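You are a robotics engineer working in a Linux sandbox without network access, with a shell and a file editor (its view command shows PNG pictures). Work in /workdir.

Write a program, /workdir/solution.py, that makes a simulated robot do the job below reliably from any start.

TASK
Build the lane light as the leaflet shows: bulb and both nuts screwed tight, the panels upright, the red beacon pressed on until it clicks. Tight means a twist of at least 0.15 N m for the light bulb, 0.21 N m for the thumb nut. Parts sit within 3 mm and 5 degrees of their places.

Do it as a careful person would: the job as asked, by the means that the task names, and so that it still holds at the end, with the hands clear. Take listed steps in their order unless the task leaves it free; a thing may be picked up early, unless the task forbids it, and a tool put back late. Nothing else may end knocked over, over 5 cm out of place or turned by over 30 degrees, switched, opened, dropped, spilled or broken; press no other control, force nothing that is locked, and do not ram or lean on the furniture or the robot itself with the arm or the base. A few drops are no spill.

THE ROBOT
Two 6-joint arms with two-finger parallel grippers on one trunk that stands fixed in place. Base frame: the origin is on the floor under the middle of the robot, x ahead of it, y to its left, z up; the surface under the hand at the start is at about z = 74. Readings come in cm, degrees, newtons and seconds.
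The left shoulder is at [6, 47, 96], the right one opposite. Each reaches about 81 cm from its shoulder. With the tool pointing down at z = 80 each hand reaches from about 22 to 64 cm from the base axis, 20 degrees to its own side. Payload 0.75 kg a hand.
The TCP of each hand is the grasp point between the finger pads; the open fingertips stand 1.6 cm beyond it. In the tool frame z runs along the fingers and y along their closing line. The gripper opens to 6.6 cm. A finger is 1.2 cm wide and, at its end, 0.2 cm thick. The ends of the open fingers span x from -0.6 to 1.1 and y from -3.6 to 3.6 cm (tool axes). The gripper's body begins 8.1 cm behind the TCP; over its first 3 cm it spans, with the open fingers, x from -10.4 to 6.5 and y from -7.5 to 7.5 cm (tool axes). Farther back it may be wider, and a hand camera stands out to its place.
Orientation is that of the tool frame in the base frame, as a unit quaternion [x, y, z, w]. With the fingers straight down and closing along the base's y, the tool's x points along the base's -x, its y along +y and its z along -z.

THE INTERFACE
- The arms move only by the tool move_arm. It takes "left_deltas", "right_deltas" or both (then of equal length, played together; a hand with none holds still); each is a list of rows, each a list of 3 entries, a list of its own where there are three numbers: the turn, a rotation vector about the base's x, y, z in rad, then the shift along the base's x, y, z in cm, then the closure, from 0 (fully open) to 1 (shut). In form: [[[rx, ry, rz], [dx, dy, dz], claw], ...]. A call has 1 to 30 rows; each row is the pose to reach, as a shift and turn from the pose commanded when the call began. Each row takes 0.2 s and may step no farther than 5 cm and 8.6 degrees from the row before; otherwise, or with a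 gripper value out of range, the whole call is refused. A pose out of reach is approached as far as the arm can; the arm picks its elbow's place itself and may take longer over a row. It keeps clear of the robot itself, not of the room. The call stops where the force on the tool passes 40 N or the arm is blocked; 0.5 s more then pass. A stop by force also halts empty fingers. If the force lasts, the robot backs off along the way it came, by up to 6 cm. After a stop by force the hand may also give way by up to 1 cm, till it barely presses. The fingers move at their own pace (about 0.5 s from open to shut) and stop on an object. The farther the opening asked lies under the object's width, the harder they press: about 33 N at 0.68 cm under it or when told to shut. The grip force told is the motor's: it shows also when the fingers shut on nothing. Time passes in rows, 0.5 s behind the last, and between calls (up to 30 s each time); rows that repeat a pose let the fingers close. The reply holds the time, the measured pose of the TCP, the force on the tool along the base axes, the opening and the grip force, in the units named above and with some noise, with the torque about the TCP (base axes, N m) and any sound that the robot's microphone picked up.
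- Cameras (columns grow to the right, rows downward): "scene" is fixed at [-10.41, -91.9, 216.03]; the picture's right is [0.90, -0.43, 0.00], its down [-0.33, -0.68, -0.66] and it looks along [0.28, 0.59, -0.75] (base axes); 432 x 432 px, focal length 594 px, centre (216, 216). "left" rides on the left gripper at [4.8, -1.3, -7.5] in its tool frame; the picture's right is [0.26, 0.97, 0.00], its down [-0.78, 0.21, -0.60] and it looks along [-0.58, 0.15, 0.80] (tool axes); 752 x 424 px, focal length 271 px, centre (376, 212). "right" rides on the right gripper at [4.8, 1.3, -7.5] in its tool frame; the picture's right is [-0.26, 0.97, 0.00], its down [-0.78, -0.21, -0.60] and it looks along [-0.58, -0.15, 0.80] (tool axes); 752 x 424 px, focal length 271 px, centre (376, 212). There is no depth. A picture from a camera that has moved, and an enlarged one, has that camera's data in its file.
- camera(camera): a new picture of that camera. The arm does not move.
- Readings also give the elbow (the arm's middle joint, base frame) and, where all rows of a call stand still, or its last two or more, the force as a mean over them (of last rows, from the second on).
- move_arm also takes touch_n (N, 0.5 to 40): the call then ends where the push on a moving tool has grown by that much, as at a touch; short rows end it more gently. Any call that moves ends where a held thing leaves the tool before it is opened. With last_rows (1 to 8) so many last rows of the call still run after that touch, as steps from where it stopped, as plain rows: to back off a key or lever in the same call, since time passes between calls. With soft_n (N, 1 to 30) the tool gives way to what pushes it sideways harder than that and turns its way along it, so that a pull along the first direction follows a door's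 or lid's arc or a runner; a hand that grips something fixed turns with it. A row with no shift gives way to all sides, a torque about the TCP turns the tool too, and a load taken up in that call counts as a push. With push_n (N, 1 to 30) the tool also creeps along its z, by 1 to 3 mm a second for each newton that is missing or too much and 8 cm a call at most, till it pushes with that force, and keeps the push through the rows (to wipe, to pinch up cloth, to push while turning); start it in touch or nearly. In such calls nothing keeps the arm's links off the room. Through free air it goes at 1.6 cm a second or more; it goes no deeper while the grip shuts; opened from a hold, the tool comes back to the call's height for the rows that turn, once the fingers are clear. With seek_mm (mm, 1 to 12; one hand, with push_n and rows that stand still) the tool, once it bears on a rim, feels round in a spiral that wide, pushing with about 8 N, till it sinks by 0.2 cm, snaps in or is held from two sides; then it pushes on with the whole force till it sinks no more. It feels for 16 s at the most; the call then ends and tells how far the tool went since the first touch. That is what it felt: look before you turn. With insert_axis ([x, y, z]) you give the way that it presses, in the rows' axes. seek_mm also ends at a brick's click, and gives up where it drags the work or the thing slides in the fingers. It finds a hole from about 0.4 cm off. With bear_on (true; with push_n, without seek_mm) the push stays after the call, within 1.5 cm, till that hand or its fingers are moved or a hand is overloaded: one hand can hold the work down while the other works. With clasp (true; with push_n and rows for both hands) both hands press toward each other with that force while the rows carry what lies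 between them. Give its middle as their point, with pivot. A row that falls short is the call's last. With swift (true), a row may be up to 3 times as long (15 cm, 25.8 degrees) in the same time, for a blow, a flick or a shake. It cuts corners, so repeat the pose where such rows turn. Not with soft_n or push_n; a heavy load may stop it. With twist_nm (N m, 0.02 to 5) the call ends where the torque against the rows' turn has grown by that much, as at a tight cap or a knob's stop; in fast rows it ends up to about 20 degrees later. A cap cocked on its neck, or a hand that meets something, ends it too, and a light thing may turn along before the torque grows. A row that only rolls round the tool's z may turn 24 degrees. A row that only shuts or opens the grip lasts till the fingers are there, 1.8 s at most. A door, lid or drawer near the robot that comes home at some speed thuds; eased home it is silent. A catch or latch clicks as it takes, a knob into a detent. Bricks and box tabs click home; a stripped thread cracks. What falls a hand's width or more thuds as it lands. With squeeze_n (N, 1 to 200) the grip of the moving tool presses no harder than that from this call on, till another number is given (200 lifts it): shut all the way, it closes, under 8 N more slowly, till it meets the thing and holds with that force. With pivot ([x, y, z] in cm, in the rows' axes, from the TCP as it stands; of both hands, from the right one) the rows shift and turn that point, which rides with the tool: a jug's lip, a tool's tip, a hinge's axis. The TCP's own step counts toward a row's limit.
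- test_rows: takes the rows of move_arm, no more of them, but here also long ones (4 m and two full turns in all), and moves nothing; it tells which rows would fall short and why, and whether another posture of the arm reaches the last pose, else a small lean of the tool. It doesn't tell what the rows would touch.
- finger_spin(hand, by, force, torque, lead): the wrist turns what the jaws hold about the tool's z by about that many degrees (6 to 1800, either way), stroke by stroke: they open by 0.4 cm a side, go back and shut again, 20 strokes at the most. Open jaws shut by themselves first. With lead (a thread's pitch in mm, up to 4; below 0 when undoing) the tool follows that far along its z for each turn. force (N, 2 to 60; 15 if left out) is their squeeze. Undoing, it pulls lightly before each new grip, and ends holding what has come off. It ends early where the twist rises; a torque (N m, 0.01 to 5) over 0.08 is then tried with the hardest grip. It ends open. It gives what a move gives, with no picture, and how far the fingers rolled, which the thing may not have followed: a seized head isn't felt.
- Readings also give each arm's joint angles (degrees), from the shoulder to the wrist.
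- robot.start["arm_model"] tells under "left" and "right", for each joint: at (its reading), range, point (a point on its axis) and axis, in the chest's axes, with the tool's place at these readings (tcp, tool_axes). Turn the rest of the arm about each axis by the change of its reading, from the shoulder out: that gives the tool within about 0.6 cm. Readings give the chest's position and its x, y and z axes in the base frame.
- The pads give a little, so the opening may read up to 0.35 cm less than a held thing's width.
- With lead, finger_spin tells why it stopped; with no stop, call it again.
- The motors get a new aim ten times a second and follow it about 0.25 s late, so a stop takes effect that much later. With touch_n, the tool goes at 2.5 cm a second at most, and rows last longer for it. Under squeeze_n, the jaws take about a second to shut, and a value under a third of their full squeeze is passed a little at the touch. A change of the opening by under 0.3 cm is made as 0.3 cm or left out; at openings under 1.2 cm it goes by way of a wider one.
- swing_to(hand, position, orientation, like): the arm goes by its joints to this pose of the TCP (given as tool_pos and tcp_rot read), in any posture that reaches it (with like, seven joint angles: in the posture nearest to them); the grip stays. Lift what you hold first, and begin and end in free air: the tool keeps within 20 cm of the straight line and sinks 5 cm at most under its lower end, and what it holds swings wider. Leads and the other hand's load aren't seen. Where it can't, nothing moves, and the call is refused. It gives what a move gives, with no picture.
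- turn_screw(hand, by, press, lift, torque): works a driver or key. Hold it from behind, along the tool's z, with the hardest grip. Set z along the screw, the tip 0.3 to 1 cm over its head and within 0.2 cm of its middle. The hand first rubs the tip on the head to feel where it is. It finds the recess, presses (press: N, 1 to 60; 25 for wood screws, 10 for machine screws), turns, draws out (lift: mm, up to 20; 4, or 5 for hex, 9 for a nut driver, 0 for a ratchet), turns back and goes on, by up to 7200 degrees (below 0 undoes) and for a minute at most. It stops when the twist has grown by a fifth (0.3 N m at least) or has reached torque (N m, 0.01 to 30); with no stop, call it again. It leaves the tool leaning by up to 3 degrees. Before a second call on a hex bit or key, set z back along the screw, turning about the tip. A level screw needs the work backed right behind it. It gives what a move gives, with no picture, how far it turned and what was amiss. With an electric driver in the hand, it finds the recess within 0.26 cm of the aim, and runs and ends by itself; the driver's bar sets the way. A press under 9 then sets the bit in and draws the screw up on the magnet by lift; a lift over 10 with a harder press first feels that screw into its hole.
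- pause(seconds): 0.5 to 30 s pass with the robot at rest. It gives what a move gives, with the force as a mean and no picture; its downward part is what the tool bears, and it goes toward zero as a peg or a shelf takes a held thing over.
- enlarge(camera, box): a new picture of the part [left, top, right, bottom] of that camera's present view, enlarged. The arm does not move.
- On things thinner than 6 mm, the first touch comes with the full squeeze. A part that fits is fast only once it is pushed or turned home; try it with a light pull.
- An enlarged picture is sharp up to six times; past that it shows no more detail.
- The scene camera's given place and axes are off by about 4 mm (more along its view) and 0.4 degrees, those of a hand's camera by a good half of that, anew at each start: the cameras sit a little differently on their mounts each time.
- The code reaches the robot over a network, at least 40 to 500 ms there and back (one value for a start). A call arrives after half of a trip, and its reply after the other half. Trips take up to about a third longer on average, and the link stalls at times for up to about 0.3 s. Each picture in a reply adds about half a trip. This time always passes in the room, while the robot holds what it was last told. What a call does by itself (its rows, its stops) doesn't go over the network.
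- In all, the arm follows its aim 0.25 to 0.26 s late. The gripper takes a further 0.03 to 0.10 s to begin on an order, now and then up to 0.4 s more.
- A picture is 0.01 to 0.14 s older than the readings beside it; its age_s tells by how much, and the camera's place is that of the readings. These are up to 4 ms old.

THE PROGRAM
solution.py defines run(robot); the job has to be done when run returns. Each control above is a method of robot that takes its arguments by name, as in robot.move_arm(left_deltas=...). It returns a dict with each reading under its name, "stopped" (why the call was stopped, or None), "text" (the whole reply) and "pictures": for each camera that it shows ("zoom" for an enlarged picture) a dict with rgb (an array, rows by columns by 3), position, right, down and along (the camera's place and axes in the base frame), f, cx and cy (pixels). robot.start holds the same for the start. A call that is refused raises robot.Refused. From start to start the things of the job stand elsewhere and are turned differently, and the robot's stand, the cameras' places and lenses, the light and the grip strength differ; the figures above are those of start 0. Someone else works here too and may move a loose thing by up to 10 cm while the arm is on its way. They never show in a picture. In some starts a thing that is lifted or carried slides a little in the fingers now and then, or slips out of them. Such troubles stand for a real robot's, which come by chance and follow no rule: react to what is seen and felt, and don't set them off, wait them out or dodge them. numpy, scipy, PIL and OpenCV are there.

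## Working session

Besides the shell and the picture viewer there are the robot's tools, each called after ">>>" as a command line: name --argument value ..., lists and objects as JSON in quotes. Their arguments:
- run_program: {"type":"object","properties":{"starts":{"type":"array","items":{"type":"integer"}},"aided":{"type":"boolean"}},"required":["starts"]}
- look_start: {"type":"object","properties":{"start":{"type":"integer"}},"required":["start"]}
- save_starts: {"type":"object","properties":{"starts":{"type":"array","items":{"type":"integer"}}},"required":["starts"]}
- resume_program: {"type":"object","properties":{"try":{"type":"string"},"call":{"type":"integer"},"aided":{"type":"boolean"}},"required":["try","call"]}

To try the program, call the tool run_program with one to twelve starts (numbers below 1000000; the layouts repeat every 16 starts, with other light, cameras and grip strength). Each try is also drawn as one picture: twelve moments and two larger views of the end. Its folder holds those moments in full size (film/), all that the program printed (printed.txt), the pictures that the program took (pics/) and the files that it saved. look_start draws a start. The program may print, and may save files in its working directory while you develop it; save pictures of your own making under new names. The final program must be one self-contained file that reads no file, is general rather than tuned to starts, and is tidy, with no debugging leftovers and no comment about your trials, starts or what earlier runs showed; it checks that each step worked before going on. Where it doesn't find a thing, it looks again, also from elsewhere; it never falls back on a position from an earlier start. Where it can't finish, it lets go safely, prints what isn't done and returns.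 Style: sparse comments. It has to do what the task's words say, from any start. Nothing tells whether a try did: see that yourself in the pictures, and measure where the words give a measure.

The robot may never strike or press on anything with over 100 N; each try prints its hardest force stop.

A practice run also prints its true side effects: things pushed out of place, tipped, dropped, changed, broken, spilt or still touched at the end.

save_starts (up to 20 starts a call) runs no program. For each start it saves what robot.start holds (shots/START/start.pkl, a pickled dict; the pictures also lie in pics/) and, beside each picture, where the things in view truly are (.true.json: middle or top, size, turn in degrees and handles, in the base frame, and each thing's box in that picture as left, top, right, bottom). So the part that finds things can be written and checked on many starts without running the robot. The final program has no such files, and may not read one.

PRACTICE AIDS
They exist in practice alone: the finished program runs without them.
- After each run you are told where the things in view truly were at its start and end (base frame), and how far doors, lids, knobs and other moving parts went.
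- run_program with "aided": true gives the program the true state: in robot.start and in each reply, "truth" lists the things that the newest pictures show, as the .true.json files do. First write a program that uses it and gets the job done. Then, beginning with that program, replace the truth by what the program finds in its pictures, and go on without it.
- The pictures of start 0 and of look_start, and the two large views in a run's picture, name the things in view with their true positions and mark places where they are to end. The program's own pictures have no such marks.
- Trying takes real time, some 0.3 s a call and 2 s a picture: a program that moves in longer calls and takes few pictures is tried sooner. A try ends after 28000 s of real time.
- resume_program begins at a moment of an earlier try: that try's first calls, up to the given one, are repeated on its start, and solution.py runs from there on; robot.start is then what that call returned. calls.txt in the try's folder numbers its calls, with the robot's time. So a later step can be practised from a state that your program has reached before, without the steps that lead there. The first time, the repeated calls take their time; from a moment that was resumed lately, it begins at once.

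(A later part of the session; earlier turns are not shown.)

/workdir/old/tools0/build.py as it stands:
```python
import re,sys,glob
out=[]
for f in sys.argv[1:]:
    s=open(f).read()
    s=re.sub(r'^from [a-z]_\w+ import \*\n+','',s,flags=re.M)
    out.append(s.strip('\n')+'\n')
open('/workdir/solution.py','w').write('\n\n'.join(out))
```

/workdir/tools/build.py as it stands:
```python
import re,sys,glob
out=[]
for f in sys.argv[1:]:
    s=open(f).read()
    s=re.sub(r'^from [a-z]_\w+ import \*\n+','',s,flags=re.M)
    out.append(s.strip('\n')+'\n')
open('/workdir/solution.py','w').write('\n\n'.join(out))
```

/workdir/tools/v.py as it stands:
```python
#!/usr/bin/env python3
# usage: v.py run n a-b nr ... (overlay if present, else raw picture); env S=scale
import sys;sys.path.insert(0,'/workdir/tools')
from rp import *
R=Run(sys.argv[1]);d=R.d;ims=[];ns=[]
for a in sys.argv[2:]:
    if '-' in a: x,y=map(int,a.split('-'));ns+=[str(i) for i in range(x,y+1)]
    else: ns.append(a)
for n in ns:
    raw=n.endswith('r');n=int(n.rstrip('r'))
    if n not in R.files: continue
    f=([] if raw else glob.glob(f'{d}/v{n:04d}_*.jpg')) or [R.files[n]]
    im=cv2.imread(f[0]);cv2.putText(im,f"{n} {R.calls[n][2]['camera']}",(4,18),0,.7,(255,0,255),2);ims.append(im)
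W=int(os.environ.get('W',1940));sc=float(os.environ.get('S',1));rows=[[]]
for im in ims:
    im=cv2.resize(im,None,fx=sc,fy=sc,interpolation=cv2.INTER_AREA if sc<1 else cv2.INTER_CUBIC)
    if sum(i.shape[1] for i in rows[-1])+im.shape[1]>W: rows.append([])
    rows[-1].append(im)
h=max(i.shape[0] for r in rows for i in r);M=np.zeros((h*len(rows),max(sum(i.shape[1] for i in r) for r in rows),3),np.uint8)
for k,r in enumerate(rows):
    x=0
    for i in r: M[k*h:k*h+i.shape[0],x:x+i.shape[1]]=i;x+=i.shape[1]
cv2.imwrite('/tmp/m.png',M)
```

```bash
cd /workdir && grep -v ' see ' runs/017_start13/log.txt | cut -c1-150; S=0.55 tools/v.py 017/13 291-330 364-366
```

```text
[290] right tilt18 (2.7) ->[41.  4. 88.]
[294]   straight right [ 0.39  0.24  0.34  0.17 -0.33 -0.56] F [1.1 1.  1.8]
[296]   settle right True 1 [ 0.4   0.25  0.72  0.16 -0.31 -0.31] -> [ 0.01 -0.05  0.1   0.14 -0.42 -0.22]
[297]   straight right [-0.02 -0.01 -0.46  0.14  0.31 -0.74] F [-6.5 -4.5 18.2]
[308]   settle right False 10 [-0.4  -0.23 -0.29  0.14  0.34  0.07] -> [-0.13 -0.14 -0.19  0.01 -0.07  0.1 ]
[309]   grip right (0,) gap 3.47 33.20
[310]   straight right [-0.23 -0.09 -0.51 -0.43  0.48  0.01] F [-0.4 -0.5 -4.5]
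[311] hand [-0.47  0.02 -0.01 -0.12  0.09  0.15]
[320]   straight right [ 0.21  0.    0.18  0.39 -0.36 -0.13] F [1.  0.7 0.2]
[326]   settle right True 3 [ 0.14  0.05  0.69  0.3  -0.26 -0.07] -> [ 0.04 -0.02  0.01 -0.24  0.16  0.13]
[339]   settle right False 10 [ 0.04  0.01  0.09 -0.86  0.37  0.24] -> [-0.15  0.08 -0.06 -1.15  0.64  0.25]
[349]   settle right True 7 [-0.16  0.1  -0.07 -1.45  0.77  0.39] -> [-0.02  0.04  0.17  0.21 -0.48  0.1 ]
[353]   settle right True 1 [ 0.01 -0.03  0.23 -1.5  -0.09  0.09] -> [ 0.02 -0.01  0.06 -0.29 -0.2   0.19]
[356] CHECK over t=529
[356] [ 0.01 -0.02 12.96 -0.24  0.42]
[357]   straight right [ 0.03 -0.03  0.6   0.22  0.16  0.01] F [ 2.1  6.8 -1.2]
[358]   straight right [ 0.02 -0.06  0.17  0.4  -0.03  0.03] F [-2.2  0.8 -1. ]
[359]   straight right [ 0.01 -0.02  0.61  0.33 -0.11  0.09] F [-0.3  4.   0.7]
[360]   straight right [ 0.   -0.03  0.54  0.25 -0.11  0.17] F [-0.8  3.6  0.5]
[361]   straight right [ 0.02 -0.03  0.62  0.27 -0.13  0.14] F [-1.6  3.5  3.5]
[362]   straight right [ 0.03 -0.03  0.72  0.34 -0.18  0.13] F [-3.5  2.   6.5]
[363]   straight right [ 0.04 -0.01  0.93  0.35 -0.34  0.25] F [-3.5 -0.1  8.6]
[363] sunk 1.13 [-3.5 -0.1  8.6] [ 0.06  0.01 11.37 -0.35 -0.34]
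[366] [ 0.02  0.01 11.38 -0.57 -0.1 ] 0.08
[366] CHECK down t=538
[366] end: sim 538.30 real 137.02 cpu 23.09
```

View /tmp/m.png

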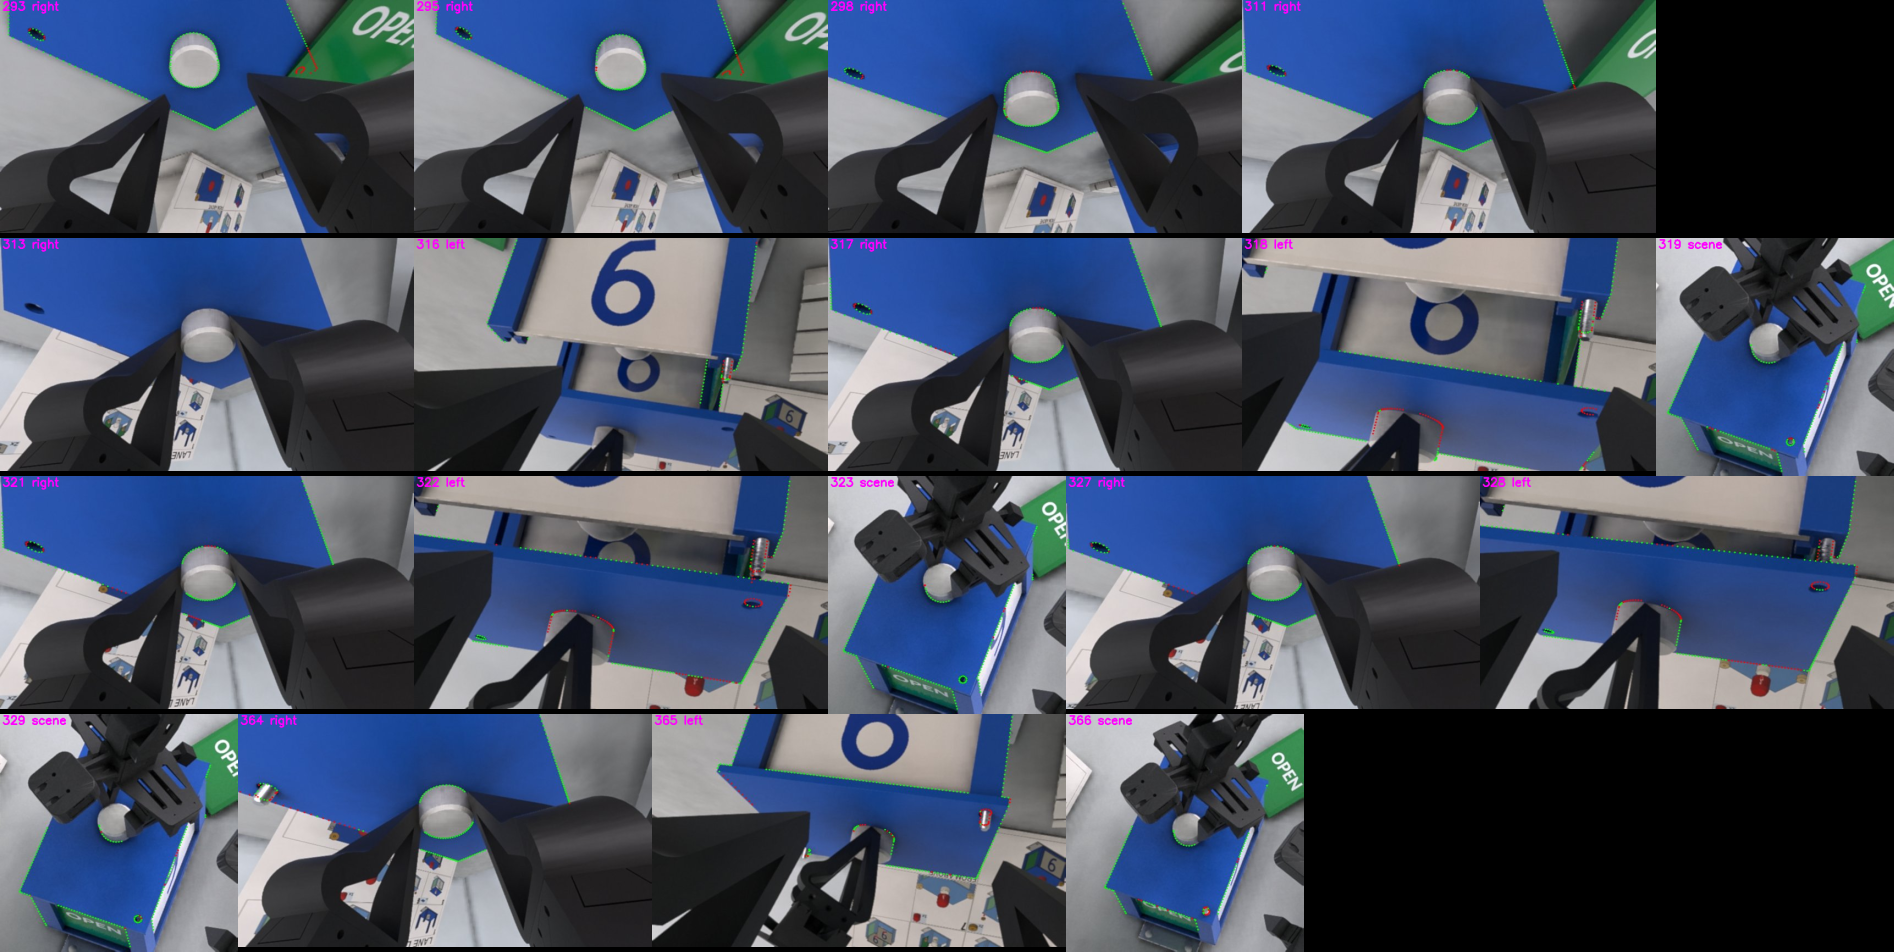

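```bash
cd /workdir; wc -l src/*.py tools/*.py; cat tools/mk.sh
```

```text
   112 src/a_geom.py
   145 src/b_shape.py
    90 src/c_parts.py
   215 src/d_vision.py
    76 src/e_kin.py
    83 src/f_belief.py
   153 src/g_arm.py
   162 src/h_sight.py
   196 src/i_plan.py
    78 src/j_scout.py
   141 src/k_hand.py
    36 tools/base0.py
     7 tools/build.py
   102 tools/dev.py
    20 tools/dv.py
    16 tools/jt.py
    13 tools/mont.py
    22 tools/ortho.py
    30 tools/pf.py
    38 tools/pl.py
    50 tools/rp.py
    53 tools/t2.py
    49 tools/t3.py
    32 tools/t4.py
    23 tools/v.py
    26 tools/xb.py
  1968 total
#!/bin/bash
cd /workdir; python3 tools/build.py src/[a-z]_*.py tools/dev.py $1 && python3 -m py_compile solution.py
```

```bash
cd /workdir; cat src/a_geom.py src/b_shape.py src/c_parts.py
```

```text
import copy
import functools
import itertools

import cv2
import numpy as np
from scipy.spatial import ConvexHull
from scipy.spatial.transform import Rotation

TABLE = 74.0
UP = np.array([0.0, 0.0, 1.0])
DOWN = np.diag([-1.0, 1.0, -1.0])
rad, deg, norm = np.radians, np.degrees, np.linalg.norm


# ---------------------------------------------------------------- geometry

def unit(v):
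    v = np.asarray(v, float)
    return v / np.maximum(norm(v, axis=-1, keepdims=True), 1e-12)


def rot(v):
    return cv2.Rodrigues(np.asarray(v, float).reshape(3))[0]


def rotvec(R):
    return Rotation.from_matrix(R).as_rotvec()


def rot_x(degrees):
    return rot([rad(degrees), 0, 0])


def rot_y(degrees):
    return rot([0, rad(degrees), 0])


def rot_z(degrees):
    return rot([0, 0, rad(degrees)])


def pose(p=(0, 0, 0), R=None):
    T = np.eye(4)
    T[:3, 3] = p
    if R is not None:
        T[:3, :3] = R
    return T


def flat(x, y, yaw=0.0, z=TABLE):
    return pose((x, y, z), rot_z(yaw))


def inv(T):
    return pose(-T[:3, :3].T @ T[:3, 3], T[:3, :3].T)


def apply(T, P):
    return np.asarray(P, float) @ T[:3, :3].T + T[:3, 3]


def shifted(T, d):
    return pose(T[:3, 3] + d, T[:3, :3])


def raised(T, h):
    return shifted(T, UP * h)


def turned(T, v, about):
    R = rot(v)
    return pose(about + R @ (T[:3, 3] - about), R @ T[:3, :3])


def nudged(T, x):
    return pose(T[:3, 3] + x[:3], rot(x[3:6]) @ T[:3, :3])


def between(A, B):
    """Shift and turn, in the outer axes, that take pose A to pose B."""
    return np.r_[B[:3, 3] - A[:3, 3], rotvec(B[:3, :3] @ A[:3, :3].T)]


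def yaw_of(T):
    return deg(np.arctan2(T[1, 0] - T[0, 1], T[0, 0] + T[1, 1]))


def lean_of(T):
    return deg(np.arccos(np.clip(T[2, 2], -1, 1)))


def wrap(a, period=360.0):
    return (a + period / 2) % period - period / 2


def skew(v):
    return np.array([[0, -v[2], v[1]], [v[2], 0, -v[0]], [-v[1], v[0], 0]])


def lever(d):
    """Carries a small shift and turn over to a point that lies d farther on."""
    return np.block([[np.eye(3), -skew(d)], [np.zeros((3, 3)), np.eye(3)]])


def twice(R):
    return np.kron(np.eye(2), R)


def spread(shift, turn):
    """Covariance of a pose from standard deviations in cm and degrees."""
    return np.diag(np.r_[np.ones(3) * shift, np.ones(3) * rad(turn)] ** 2)
from a_geom import *


# ---------------------------------------------------------------- shapes

NOTHING, BLUE, GREEN, RED, BRASS, WOOD, WHITE, METAL, DARK, FINGER, GLARE = range(11)


class Shape:
    """A part made of boxes, turned profiles, balls and convex hulls, in its own frame."""

    def __init__(self, boxes=(), turned=(), balls=(), hulls=(), vague=None, glossy=False):
        self.lo = np.array([b[0] for b in boxes], float).reshape(-1, 3)
        self.hi = np.array([b[1] for b in boxes], float).reshape(-1, 3)
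        self.box_paint = np.array([b[2] for b in boxes], int)
        self.bands = np.array([(*xy, *a[:2], *b[:2], b[2]) for xy, profile in turned
                               for a, b in zip(profile, profile[1:])], float).reshape(-1, 7)
        self.balls = balls
        self.hulls = [(ConvexHull(corners), paint) for corners, paint in hulls]
        self.vague, self.glossy = vague, glossy
        ends = list(zip(self.lo, self.hi))
        for (x, y), profile in turned:
            r, z = max(p[0] for p in profile), [p[1] for p in profile]
            ends.append(((x - r, y - r, min(z)), (x + r, y + r, max(z))))
        ends += [(np.array(c) - r, np.array(c) + r) for c, r, _ in balls]
        ends += [(hull.min_bound, hull.max_bound) for hull, _ in self.hulls]
        ends = np.array(ends, float)
        self.middles, self.halves = ends.mean(1), (ends[:, 1] - ends[:, 0]) / 2
        self.corners = np.array(list(itertools.product(*zip(ends.min((0, 1)), ends.max((0, 1))))))
        self.middle = self.corners.mean(0)
        self.radius = norm(self.corners[0] - self.middle)

    def cast(self, eye, rays):
        """Distance to, and paint of, the first surface that each ray meets."""
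        depths, paints = [np.full((len(rays), 1), 1e4)], [[NOTHING]]
        rays = np.where(np.abs(rays) < 1e-9, 1e-9, rays)
        if len(self.lo):
            a, b = (self.lo - eye) / rays[:, None], (self.hi - eye) / rays[:, None]
            near, far = np.minimum(a, b).max(2), np.maximum(a, b).min(2)
            depths.append(np.where((near < far) & (near > 0), near, np.inf))
            paints.append(self.box_paint)
        if len(self.bands):
            x, y, r0, z0, r1, z1, paint = self.bands.T
            ex, ey, (dx, dy, dz) = eye[0] - x, eye[1] - y, rays.T[:, :, None]
            level = np.abs(z1 - z0) < 1e-6
            t = (z0 - eye[2]) / dz
            ring = (np.hypot(ex + t * dx, ey + t * dy) - r0) / np.where(level, r1 - r0, 1)
            best = np.where(level & (ring >= 0) & (ring <= 1) & (t > 0), t, np.inf)
            height = np.where(level, 1, z1 - z0)
            slope = (r1 - r0) / height
            r_eye = r0 + slope * (eye[2] - z0)
            a = dx * dx + dy * dy - (slope * dz) ** 2 + 1e-12
            b = ex * dx + ey * dy - r_eye * slope * dz
            disc = b * b - a * (ex * ex + ey * ey - r_eye ** 2)
            for sign in (-1, 1):
                t = (-b + sign * np.sqrt(np.maximum(disc, 0))) / a
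                part = (eye[2] + t * dz - z0) / height
                best = np.where(~level & (disc > 0) & (part >= 0) & (part <= 1) & (t > 0) & (t < best), t, best)
            depths.append(best)
            paints.append(paint)
        for centre, radius, paint in self.balls:
            b = rays @ (np.array(centre) - eye)
            disc = b * b - norm(np.array(centre) - eye) ** 2 + radius ** 2
            depths.append(np.where((disc > 0) & (b > 0), b - np.sqrt(np.abs(disc)), np.inf)[:, None])
            paints.append([paint])
        for hull, paint in self.hulls:
            rate = rays @ hull.equations[:, :3].T + 1e-12
            t = -(hull.equations @ np.r_[eye, 1]) / rate
            near, far = np.where(rate < 0, t, -np.inf).max(1), np.where(rate > 0, t, np.inf).min(1)
            depths.append(np.where((near < far) & (near > 0), near, np.inf)[:, None])
            paints.append([paint])
        depths = np.hstack(depths)
        depth, paint = depths.min(1), np.concatenate(paints).astype(int)[depths.argmin(1)]
        if self.glossy:
            on_face = np.abs(np.abs(eye[1] + depth * rays[:, 1]) - self.hi[0, 1]) < 1e-6
            paint[on_face & (np.abs(rays[:, 1]) < 0.25)] = GLARE
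        return depth, paint

    def outline(self, eye, step):
        """Points and tangents of all edges and contours, `step` radians apart as seen from eye."""
        points, tangents = [], []

        def line(a, b):
            n = int(np.clip(norm(unit(a - eye) - unit(b - eye)) / step, 2, 90))
            points.append(a + np.outer((np.arange(n) + 0.5) / n, b - a))
            tangents.append(np.tile(unit(b - a), (n, 1)))

        def circle(centre, radius, e1, e2):
            n = int(np.clip(6.3 * radius / norm(centre - eye) / step, 14, 120))
            angle = (np.arange(n)[:, None] + 0.3) * 2 * np.pi / n
            points.append(centre + radius * (np.cos(angle) * e1 + np.sin(angle) * e2))
            tangents.append(np.cos(angle) * e2 - np.sin(angle) * e1)

        for ends in zip(self.lo, self.hi):
            for axis, i, j in itertools.product(range(3), (0, 1), (0, 1)):
                a = ends[0].copy()
                a[axis - 1], a[axis - 2] = ends[i][axis - 1], ends[j][axis - 2]
                b = a.copy()
                b[axis] = ends[1][axis]
                line(a, b)
        for hull, _ in self.hulls:
            facing = hull.equations @ np.r_[eye, 1] > 0
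            for face, corner in zip(*np.nonzero(facing[:, None] & ~facing[hull.neighbors])):
                line(*hull.points[np.delete(hull.simplices[face], corner)])
        rims = {(x, y, r, z) for x, y, r0, z0, r1, z1, _ in self.bands for r, z in ((r0, z0), (r1, z1)) if r > 0}
        for x, y, r, z in sorted(rims):
            circle(np.array([x, y, z]), r, *np.eye(3)[:2])
        for x, y, r0, z0, r1, z1, _ in self.bands:
            if abs(z1 - z0) > 0.25:
                r_eye = r0 + (r1 - r0) * (eye[2] - z0) / (z1 - z0)
                off = np.hypot(eye[0] - x, eye[1] - y)
                for side in (-1, 1) if abs(r_eye) < off else ():
                    angle = np.arctan2(eye[1] - y, eye[0] - x) + side * np.arccos(r_eye / off)
                    c, s = np.cos(angle), np.sin(angle)
                    line(np.array([x + r0 * c, y + r0 * s, z0]), np.array([x + r1 * c, y + r1 * s, z1]))
        for centre, radius, _ in self.balls:
            sight = np.array(centre) - eye
            k = radius ** 2 / (sight @ sight)
            e1 = unit(np.cross(sight, [0.31, 0.57, 0.76]))
            circle(centre - k * sight, radius * np.sqrt(1 - k), e1, np.cross(unit(sight), e1))
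        points, tangents = np.vstack(points), np.vstack(tangents)
        keep = ~self.vague(points) if self.vague else slice(None)
        return points[keep], tangents[keep]


def solids(bodies):
    """Centres, axes and half sizes of the boxes round (shape, pose) pairs."""
    return (np.vstack([apply(T, shape.middles) for shape, T in bodies]),
            np.vstack([np.tile(T[:3, :3].T, (len(shape.middles), 1, 1)) for shape, T in bodies]),
            np.vstack([shape.halves for shape, T in bodies]))


def clearance(a, b, enough=4.0):
    """Least gap between two sets of boxes, by their separating axes."""
    offset = b[0] - a[0][:, None]
    outside = np.maximum(np.abs(np.einsum("mkx,nmx->nmk", b[1], offset)) - b[2], 0)
    i, j = np.nonzero(norm(outside, axis=2) < norm(a[2], axis=1)[:, None] + enough)
    if not len(i):
        return enough
    axes = np.hstack([a[1][i], b[1][j], np.cross(a[1][i][:, :, None], b[1][j][:, None]).reshape(-1, 9, 3)])
    gaps = np.abs(np.einsum("pkx,px->pk", axes, offset[i, j]))
    for boxes, k in ((a, i), (b, j)):
        gaps -= (np.abs(axes @ boxes[1][k].transpose(0, 2, 1)) * boxes[2][k][:, None]).sum(2)
    length = norm(axes, axis=2)
    return min(enough, np.where(length > 1e-3, gaps / (length + 1e-9), -1e3).max(1).min())
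from b_shape import *


# ---------------------------------------------------------------- the kit and the robot

PLATE, POST_TOP, STUD_TOP, SOCKET_TOP = 2.7, 11.14, 12.5, 2.49
ROOF_TOP = POST_TOP + 0.4
PANEL_HEIGHT = 10.9
STUDS = [(-5.5, 8.5), (5.5, -8.5)]
SLOTS = [pose((0, y, 0.5), rot_x(2.7)) for y in (-6.75, -2.25, 2.25, 6.75)]
GLOBE = 5.55
JAWS = 6.6
TIP = np.array([0.35, 0.0, 1.63])


def slab(half_x, half_y, bottom, top, paint, x=0.0, y=0.0):
    return (x - half_x, y - half_y, bottom), (x + half_x, y + half_y, top), paint


def chamfered(P):
    on_top = (P[:, 2] > POST_TOP - 0.3) & (P[:, 2] < POST_TOP + 0.01)
    return on_top & (np.abs(P[:, 0]) < 6) & (np.abs(P[:, 1]) < 9) | (P[:, 2] < -0.55)


class Kind:
    """A sort of part: its shape, its look, how it rests on the table and where it is gripped."""

    def __init__(self, name, shape, paint, period, patch=(0, 0, 0, 0), rest=pose(), width=0.0, grip=0.0, depth=0.0):
        self.name, self.shape, self.paint, self.period, self.rest = name, shape, paint, period, rest
        self.anchor, self.size = np.array(patch[:3], float), patch[3]
        self.width, self.grip, self.depth = width, grip, depth

    def resting(self, x, y, yaw):
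        return flat(x, y, yaw) @ self.rest


def panel(name, half, paint):
    shape = Shape([slab(half, 0.2, 0, PANEL_HEIGHT, paint)], glossy=True)
    return Kind(name, shape, paint, 180, width=0.4, grip=PANEL_HEIGHT - 1.3, depth=1.0)


LAMP = Kind("base", Shape(
    [slab(6.27, 9.28, -0.8, 0, BLUE), slab(3.8, 12.5, -PLATE, 0.4 - PLATE, METAL)] +
    [slab(1.01, 1.01, 0, POST_TOP, BLUE, x, y) for x in (-5.26, 5.26) for y in (-8.27, 8.27)],
    [((0, 0), [(1.98, 0), (1.98, SOCKET_TOP, WHITE), (1.355, SOCKET_TOP, WHITE), (1.355, 0.4, DARK), (0, 0.4, DARK)])] +
    [(xy, [(0.28, POST_TOP), (0.28, STUD_TOP, METAL), (0, STUD_TOP, METAL)]) for xy in STUDS],
    vague=chamfered), BLUE, 180, (0, 0, 1, 8), pose(UP * PLATE))
ROOF = Kind("roof", Shape(
    [slab(6.7, 9.7, 0, 0.42, BLUE)],
    [((0, 0), [(1.745, 0.42), (1.745, 2.15, WHITE), (1.545, 2.35, WHITE), (0, 2.35, WHITE)])] +
    [(xy, [(0.355, 0.425), (0, 0.425, DARK)]) for xy in STUDS]), BLUE, 180, (0, 0, 0.4, 7.5), width=3.5, grip=1.5, depth=0.7)
BULB = Kind("bulb", Shape(
    turned=[((0, 0), [(0, -GLOBE), (0.85, -GLOBE, METAL), (1.29, -5.09, METAL), (1.29, -3.3, METAL), (1.31, -3.29, WHITE),
                      (1.425, -2.35, WHITE), (1.875, -1.25, WHITE)])],
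    balls=[((0, 0, 0), 2.25, WHITE)]), WHITE, 0, (0, 0, 0, 2.25), pose(UP * 2.25, rot_y(79)), width=4.5, depth=0.8)
NUT = Kind("thumb nut", Shape(
    turned=[((0, 0), [(0.32, 0.4), (1.38, 0.4, BRASS), (1.38, 1.5, BRASS), (0.32, 1.5, BRASS), (0.32, 0.4, DARK)])]),
    BRASS, 0, (0, 0, 1, 1.3), width=2.75, grip=1.05, depth=0.55)
BEACON = Kind("beacon", Shape(
    turned=[((0, 0), [(2.4, 0), (2.4, 2.75, RED), (2.3, 3.25, RED), (2.1, 3.75, RED), (1.68, 4.38, RED), (0.95, 4.78, RED),
                      (0, 4.9, RED)])]), RED, 0, (0, 0, 2.3, 2.4), width=4.8, grip=1.9, depth=0.9)
HOLDER = Kind("bulb holder", Shape(
    [slab(3, 3, 0, 0.3, WOOD)],
    [((0, 0), [(2.4, 0.3), (2.4, 1.98, WOOD), (1.4, 1.98, WOOD), (1.4, 0.31, DARK), (0, 0.31, DARK)])]), WOOD, 90, (0, 0, 0.8, 3))
SIDE, NUMBER = panel("side panel", 4.65, GREEN), panel("number panel", 7.65, WHITE)
PANELS = [SIDE, SIDE, NUMBER, NUMBER]
RACK = Kind("panel rack", Shape([slab(6, 8.75, 0, 2, METAL)]), GREEN, 360)
FULL_RACK = Kind("panel rack", Shape(
    [slab(6, 8.75, 0, 2, METAL)], hulls=[(apply(T, kind.shape.corners), kind.paint) for kind, T in zip(PANELS, SLOTS)]),
    GREEN, 360, (0, -4.8, 6.7, 4.5))

WRIST = Shape([((-3, -7.5, -11.5), (3, 7.5, -8.1), FINGER), ((-10.4, -3, -14), (-3, 3, -8.1), FINGER),
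               ((2.5, -3.5, -12), (6.8, 3.5, -7.5), FINGER), ((-3.5, -4, -23), (3.5, 4, -11.5), FINGER)])
LINK = Shape([slab(3.5, 3.8, -3, 33, FINGER)])


def finger_boxes(gap):
    steps = [(1.63, 0.9, -0.35, 1.0, 0.45), (0.9, -0.3, -0.8, 1.25, 1.0), (-0.3, -2, -1.4, 1.6, 1.8), (-2, -8.1, -2.2, 2.8, 2.6)]
    return Shape([((x0, min(ys), z0), (x1, max(ys), z1), FINGER) for z1, z0, x0, x1, thick in steps
                  for ys in ((gap / 2, gap / 2 + thick), (-gap / 2, -gap / 2 - thick))])


def finger_hulls(gap, paint=FINGER, grow=0.0):
    inner, outer = 0.53 - grow / 2, 2.56 + grow
    tip = [(x, y, TIP[2] + grow) for x in (0.87 + grow, -0.13 - grow) for y in (-grow / 2, 0.16 + grow)]
    tip += [(x, y, -3.7) for x in (1.91 + grow, -2.05 - grow) for y in (inner, outer)]
    knuckle = [(x + grow * np.sign(x), y, z) for y in (inner, outer)
               for x, z in ((1.85, -3.6), (2.5, -4.8), (2.8, -5.4), (2.4, -8), (-2.2, -8), (-1.6, -3.6))]
    return Shape(hulls=[((np.array(c) + [0, gap / 2, 0]) * [1, side, 1], paint) for c in (tip, knuckle) for side in (-1, 1)],
                 vague=lambda P: P[:, 2] < -2.2)
```

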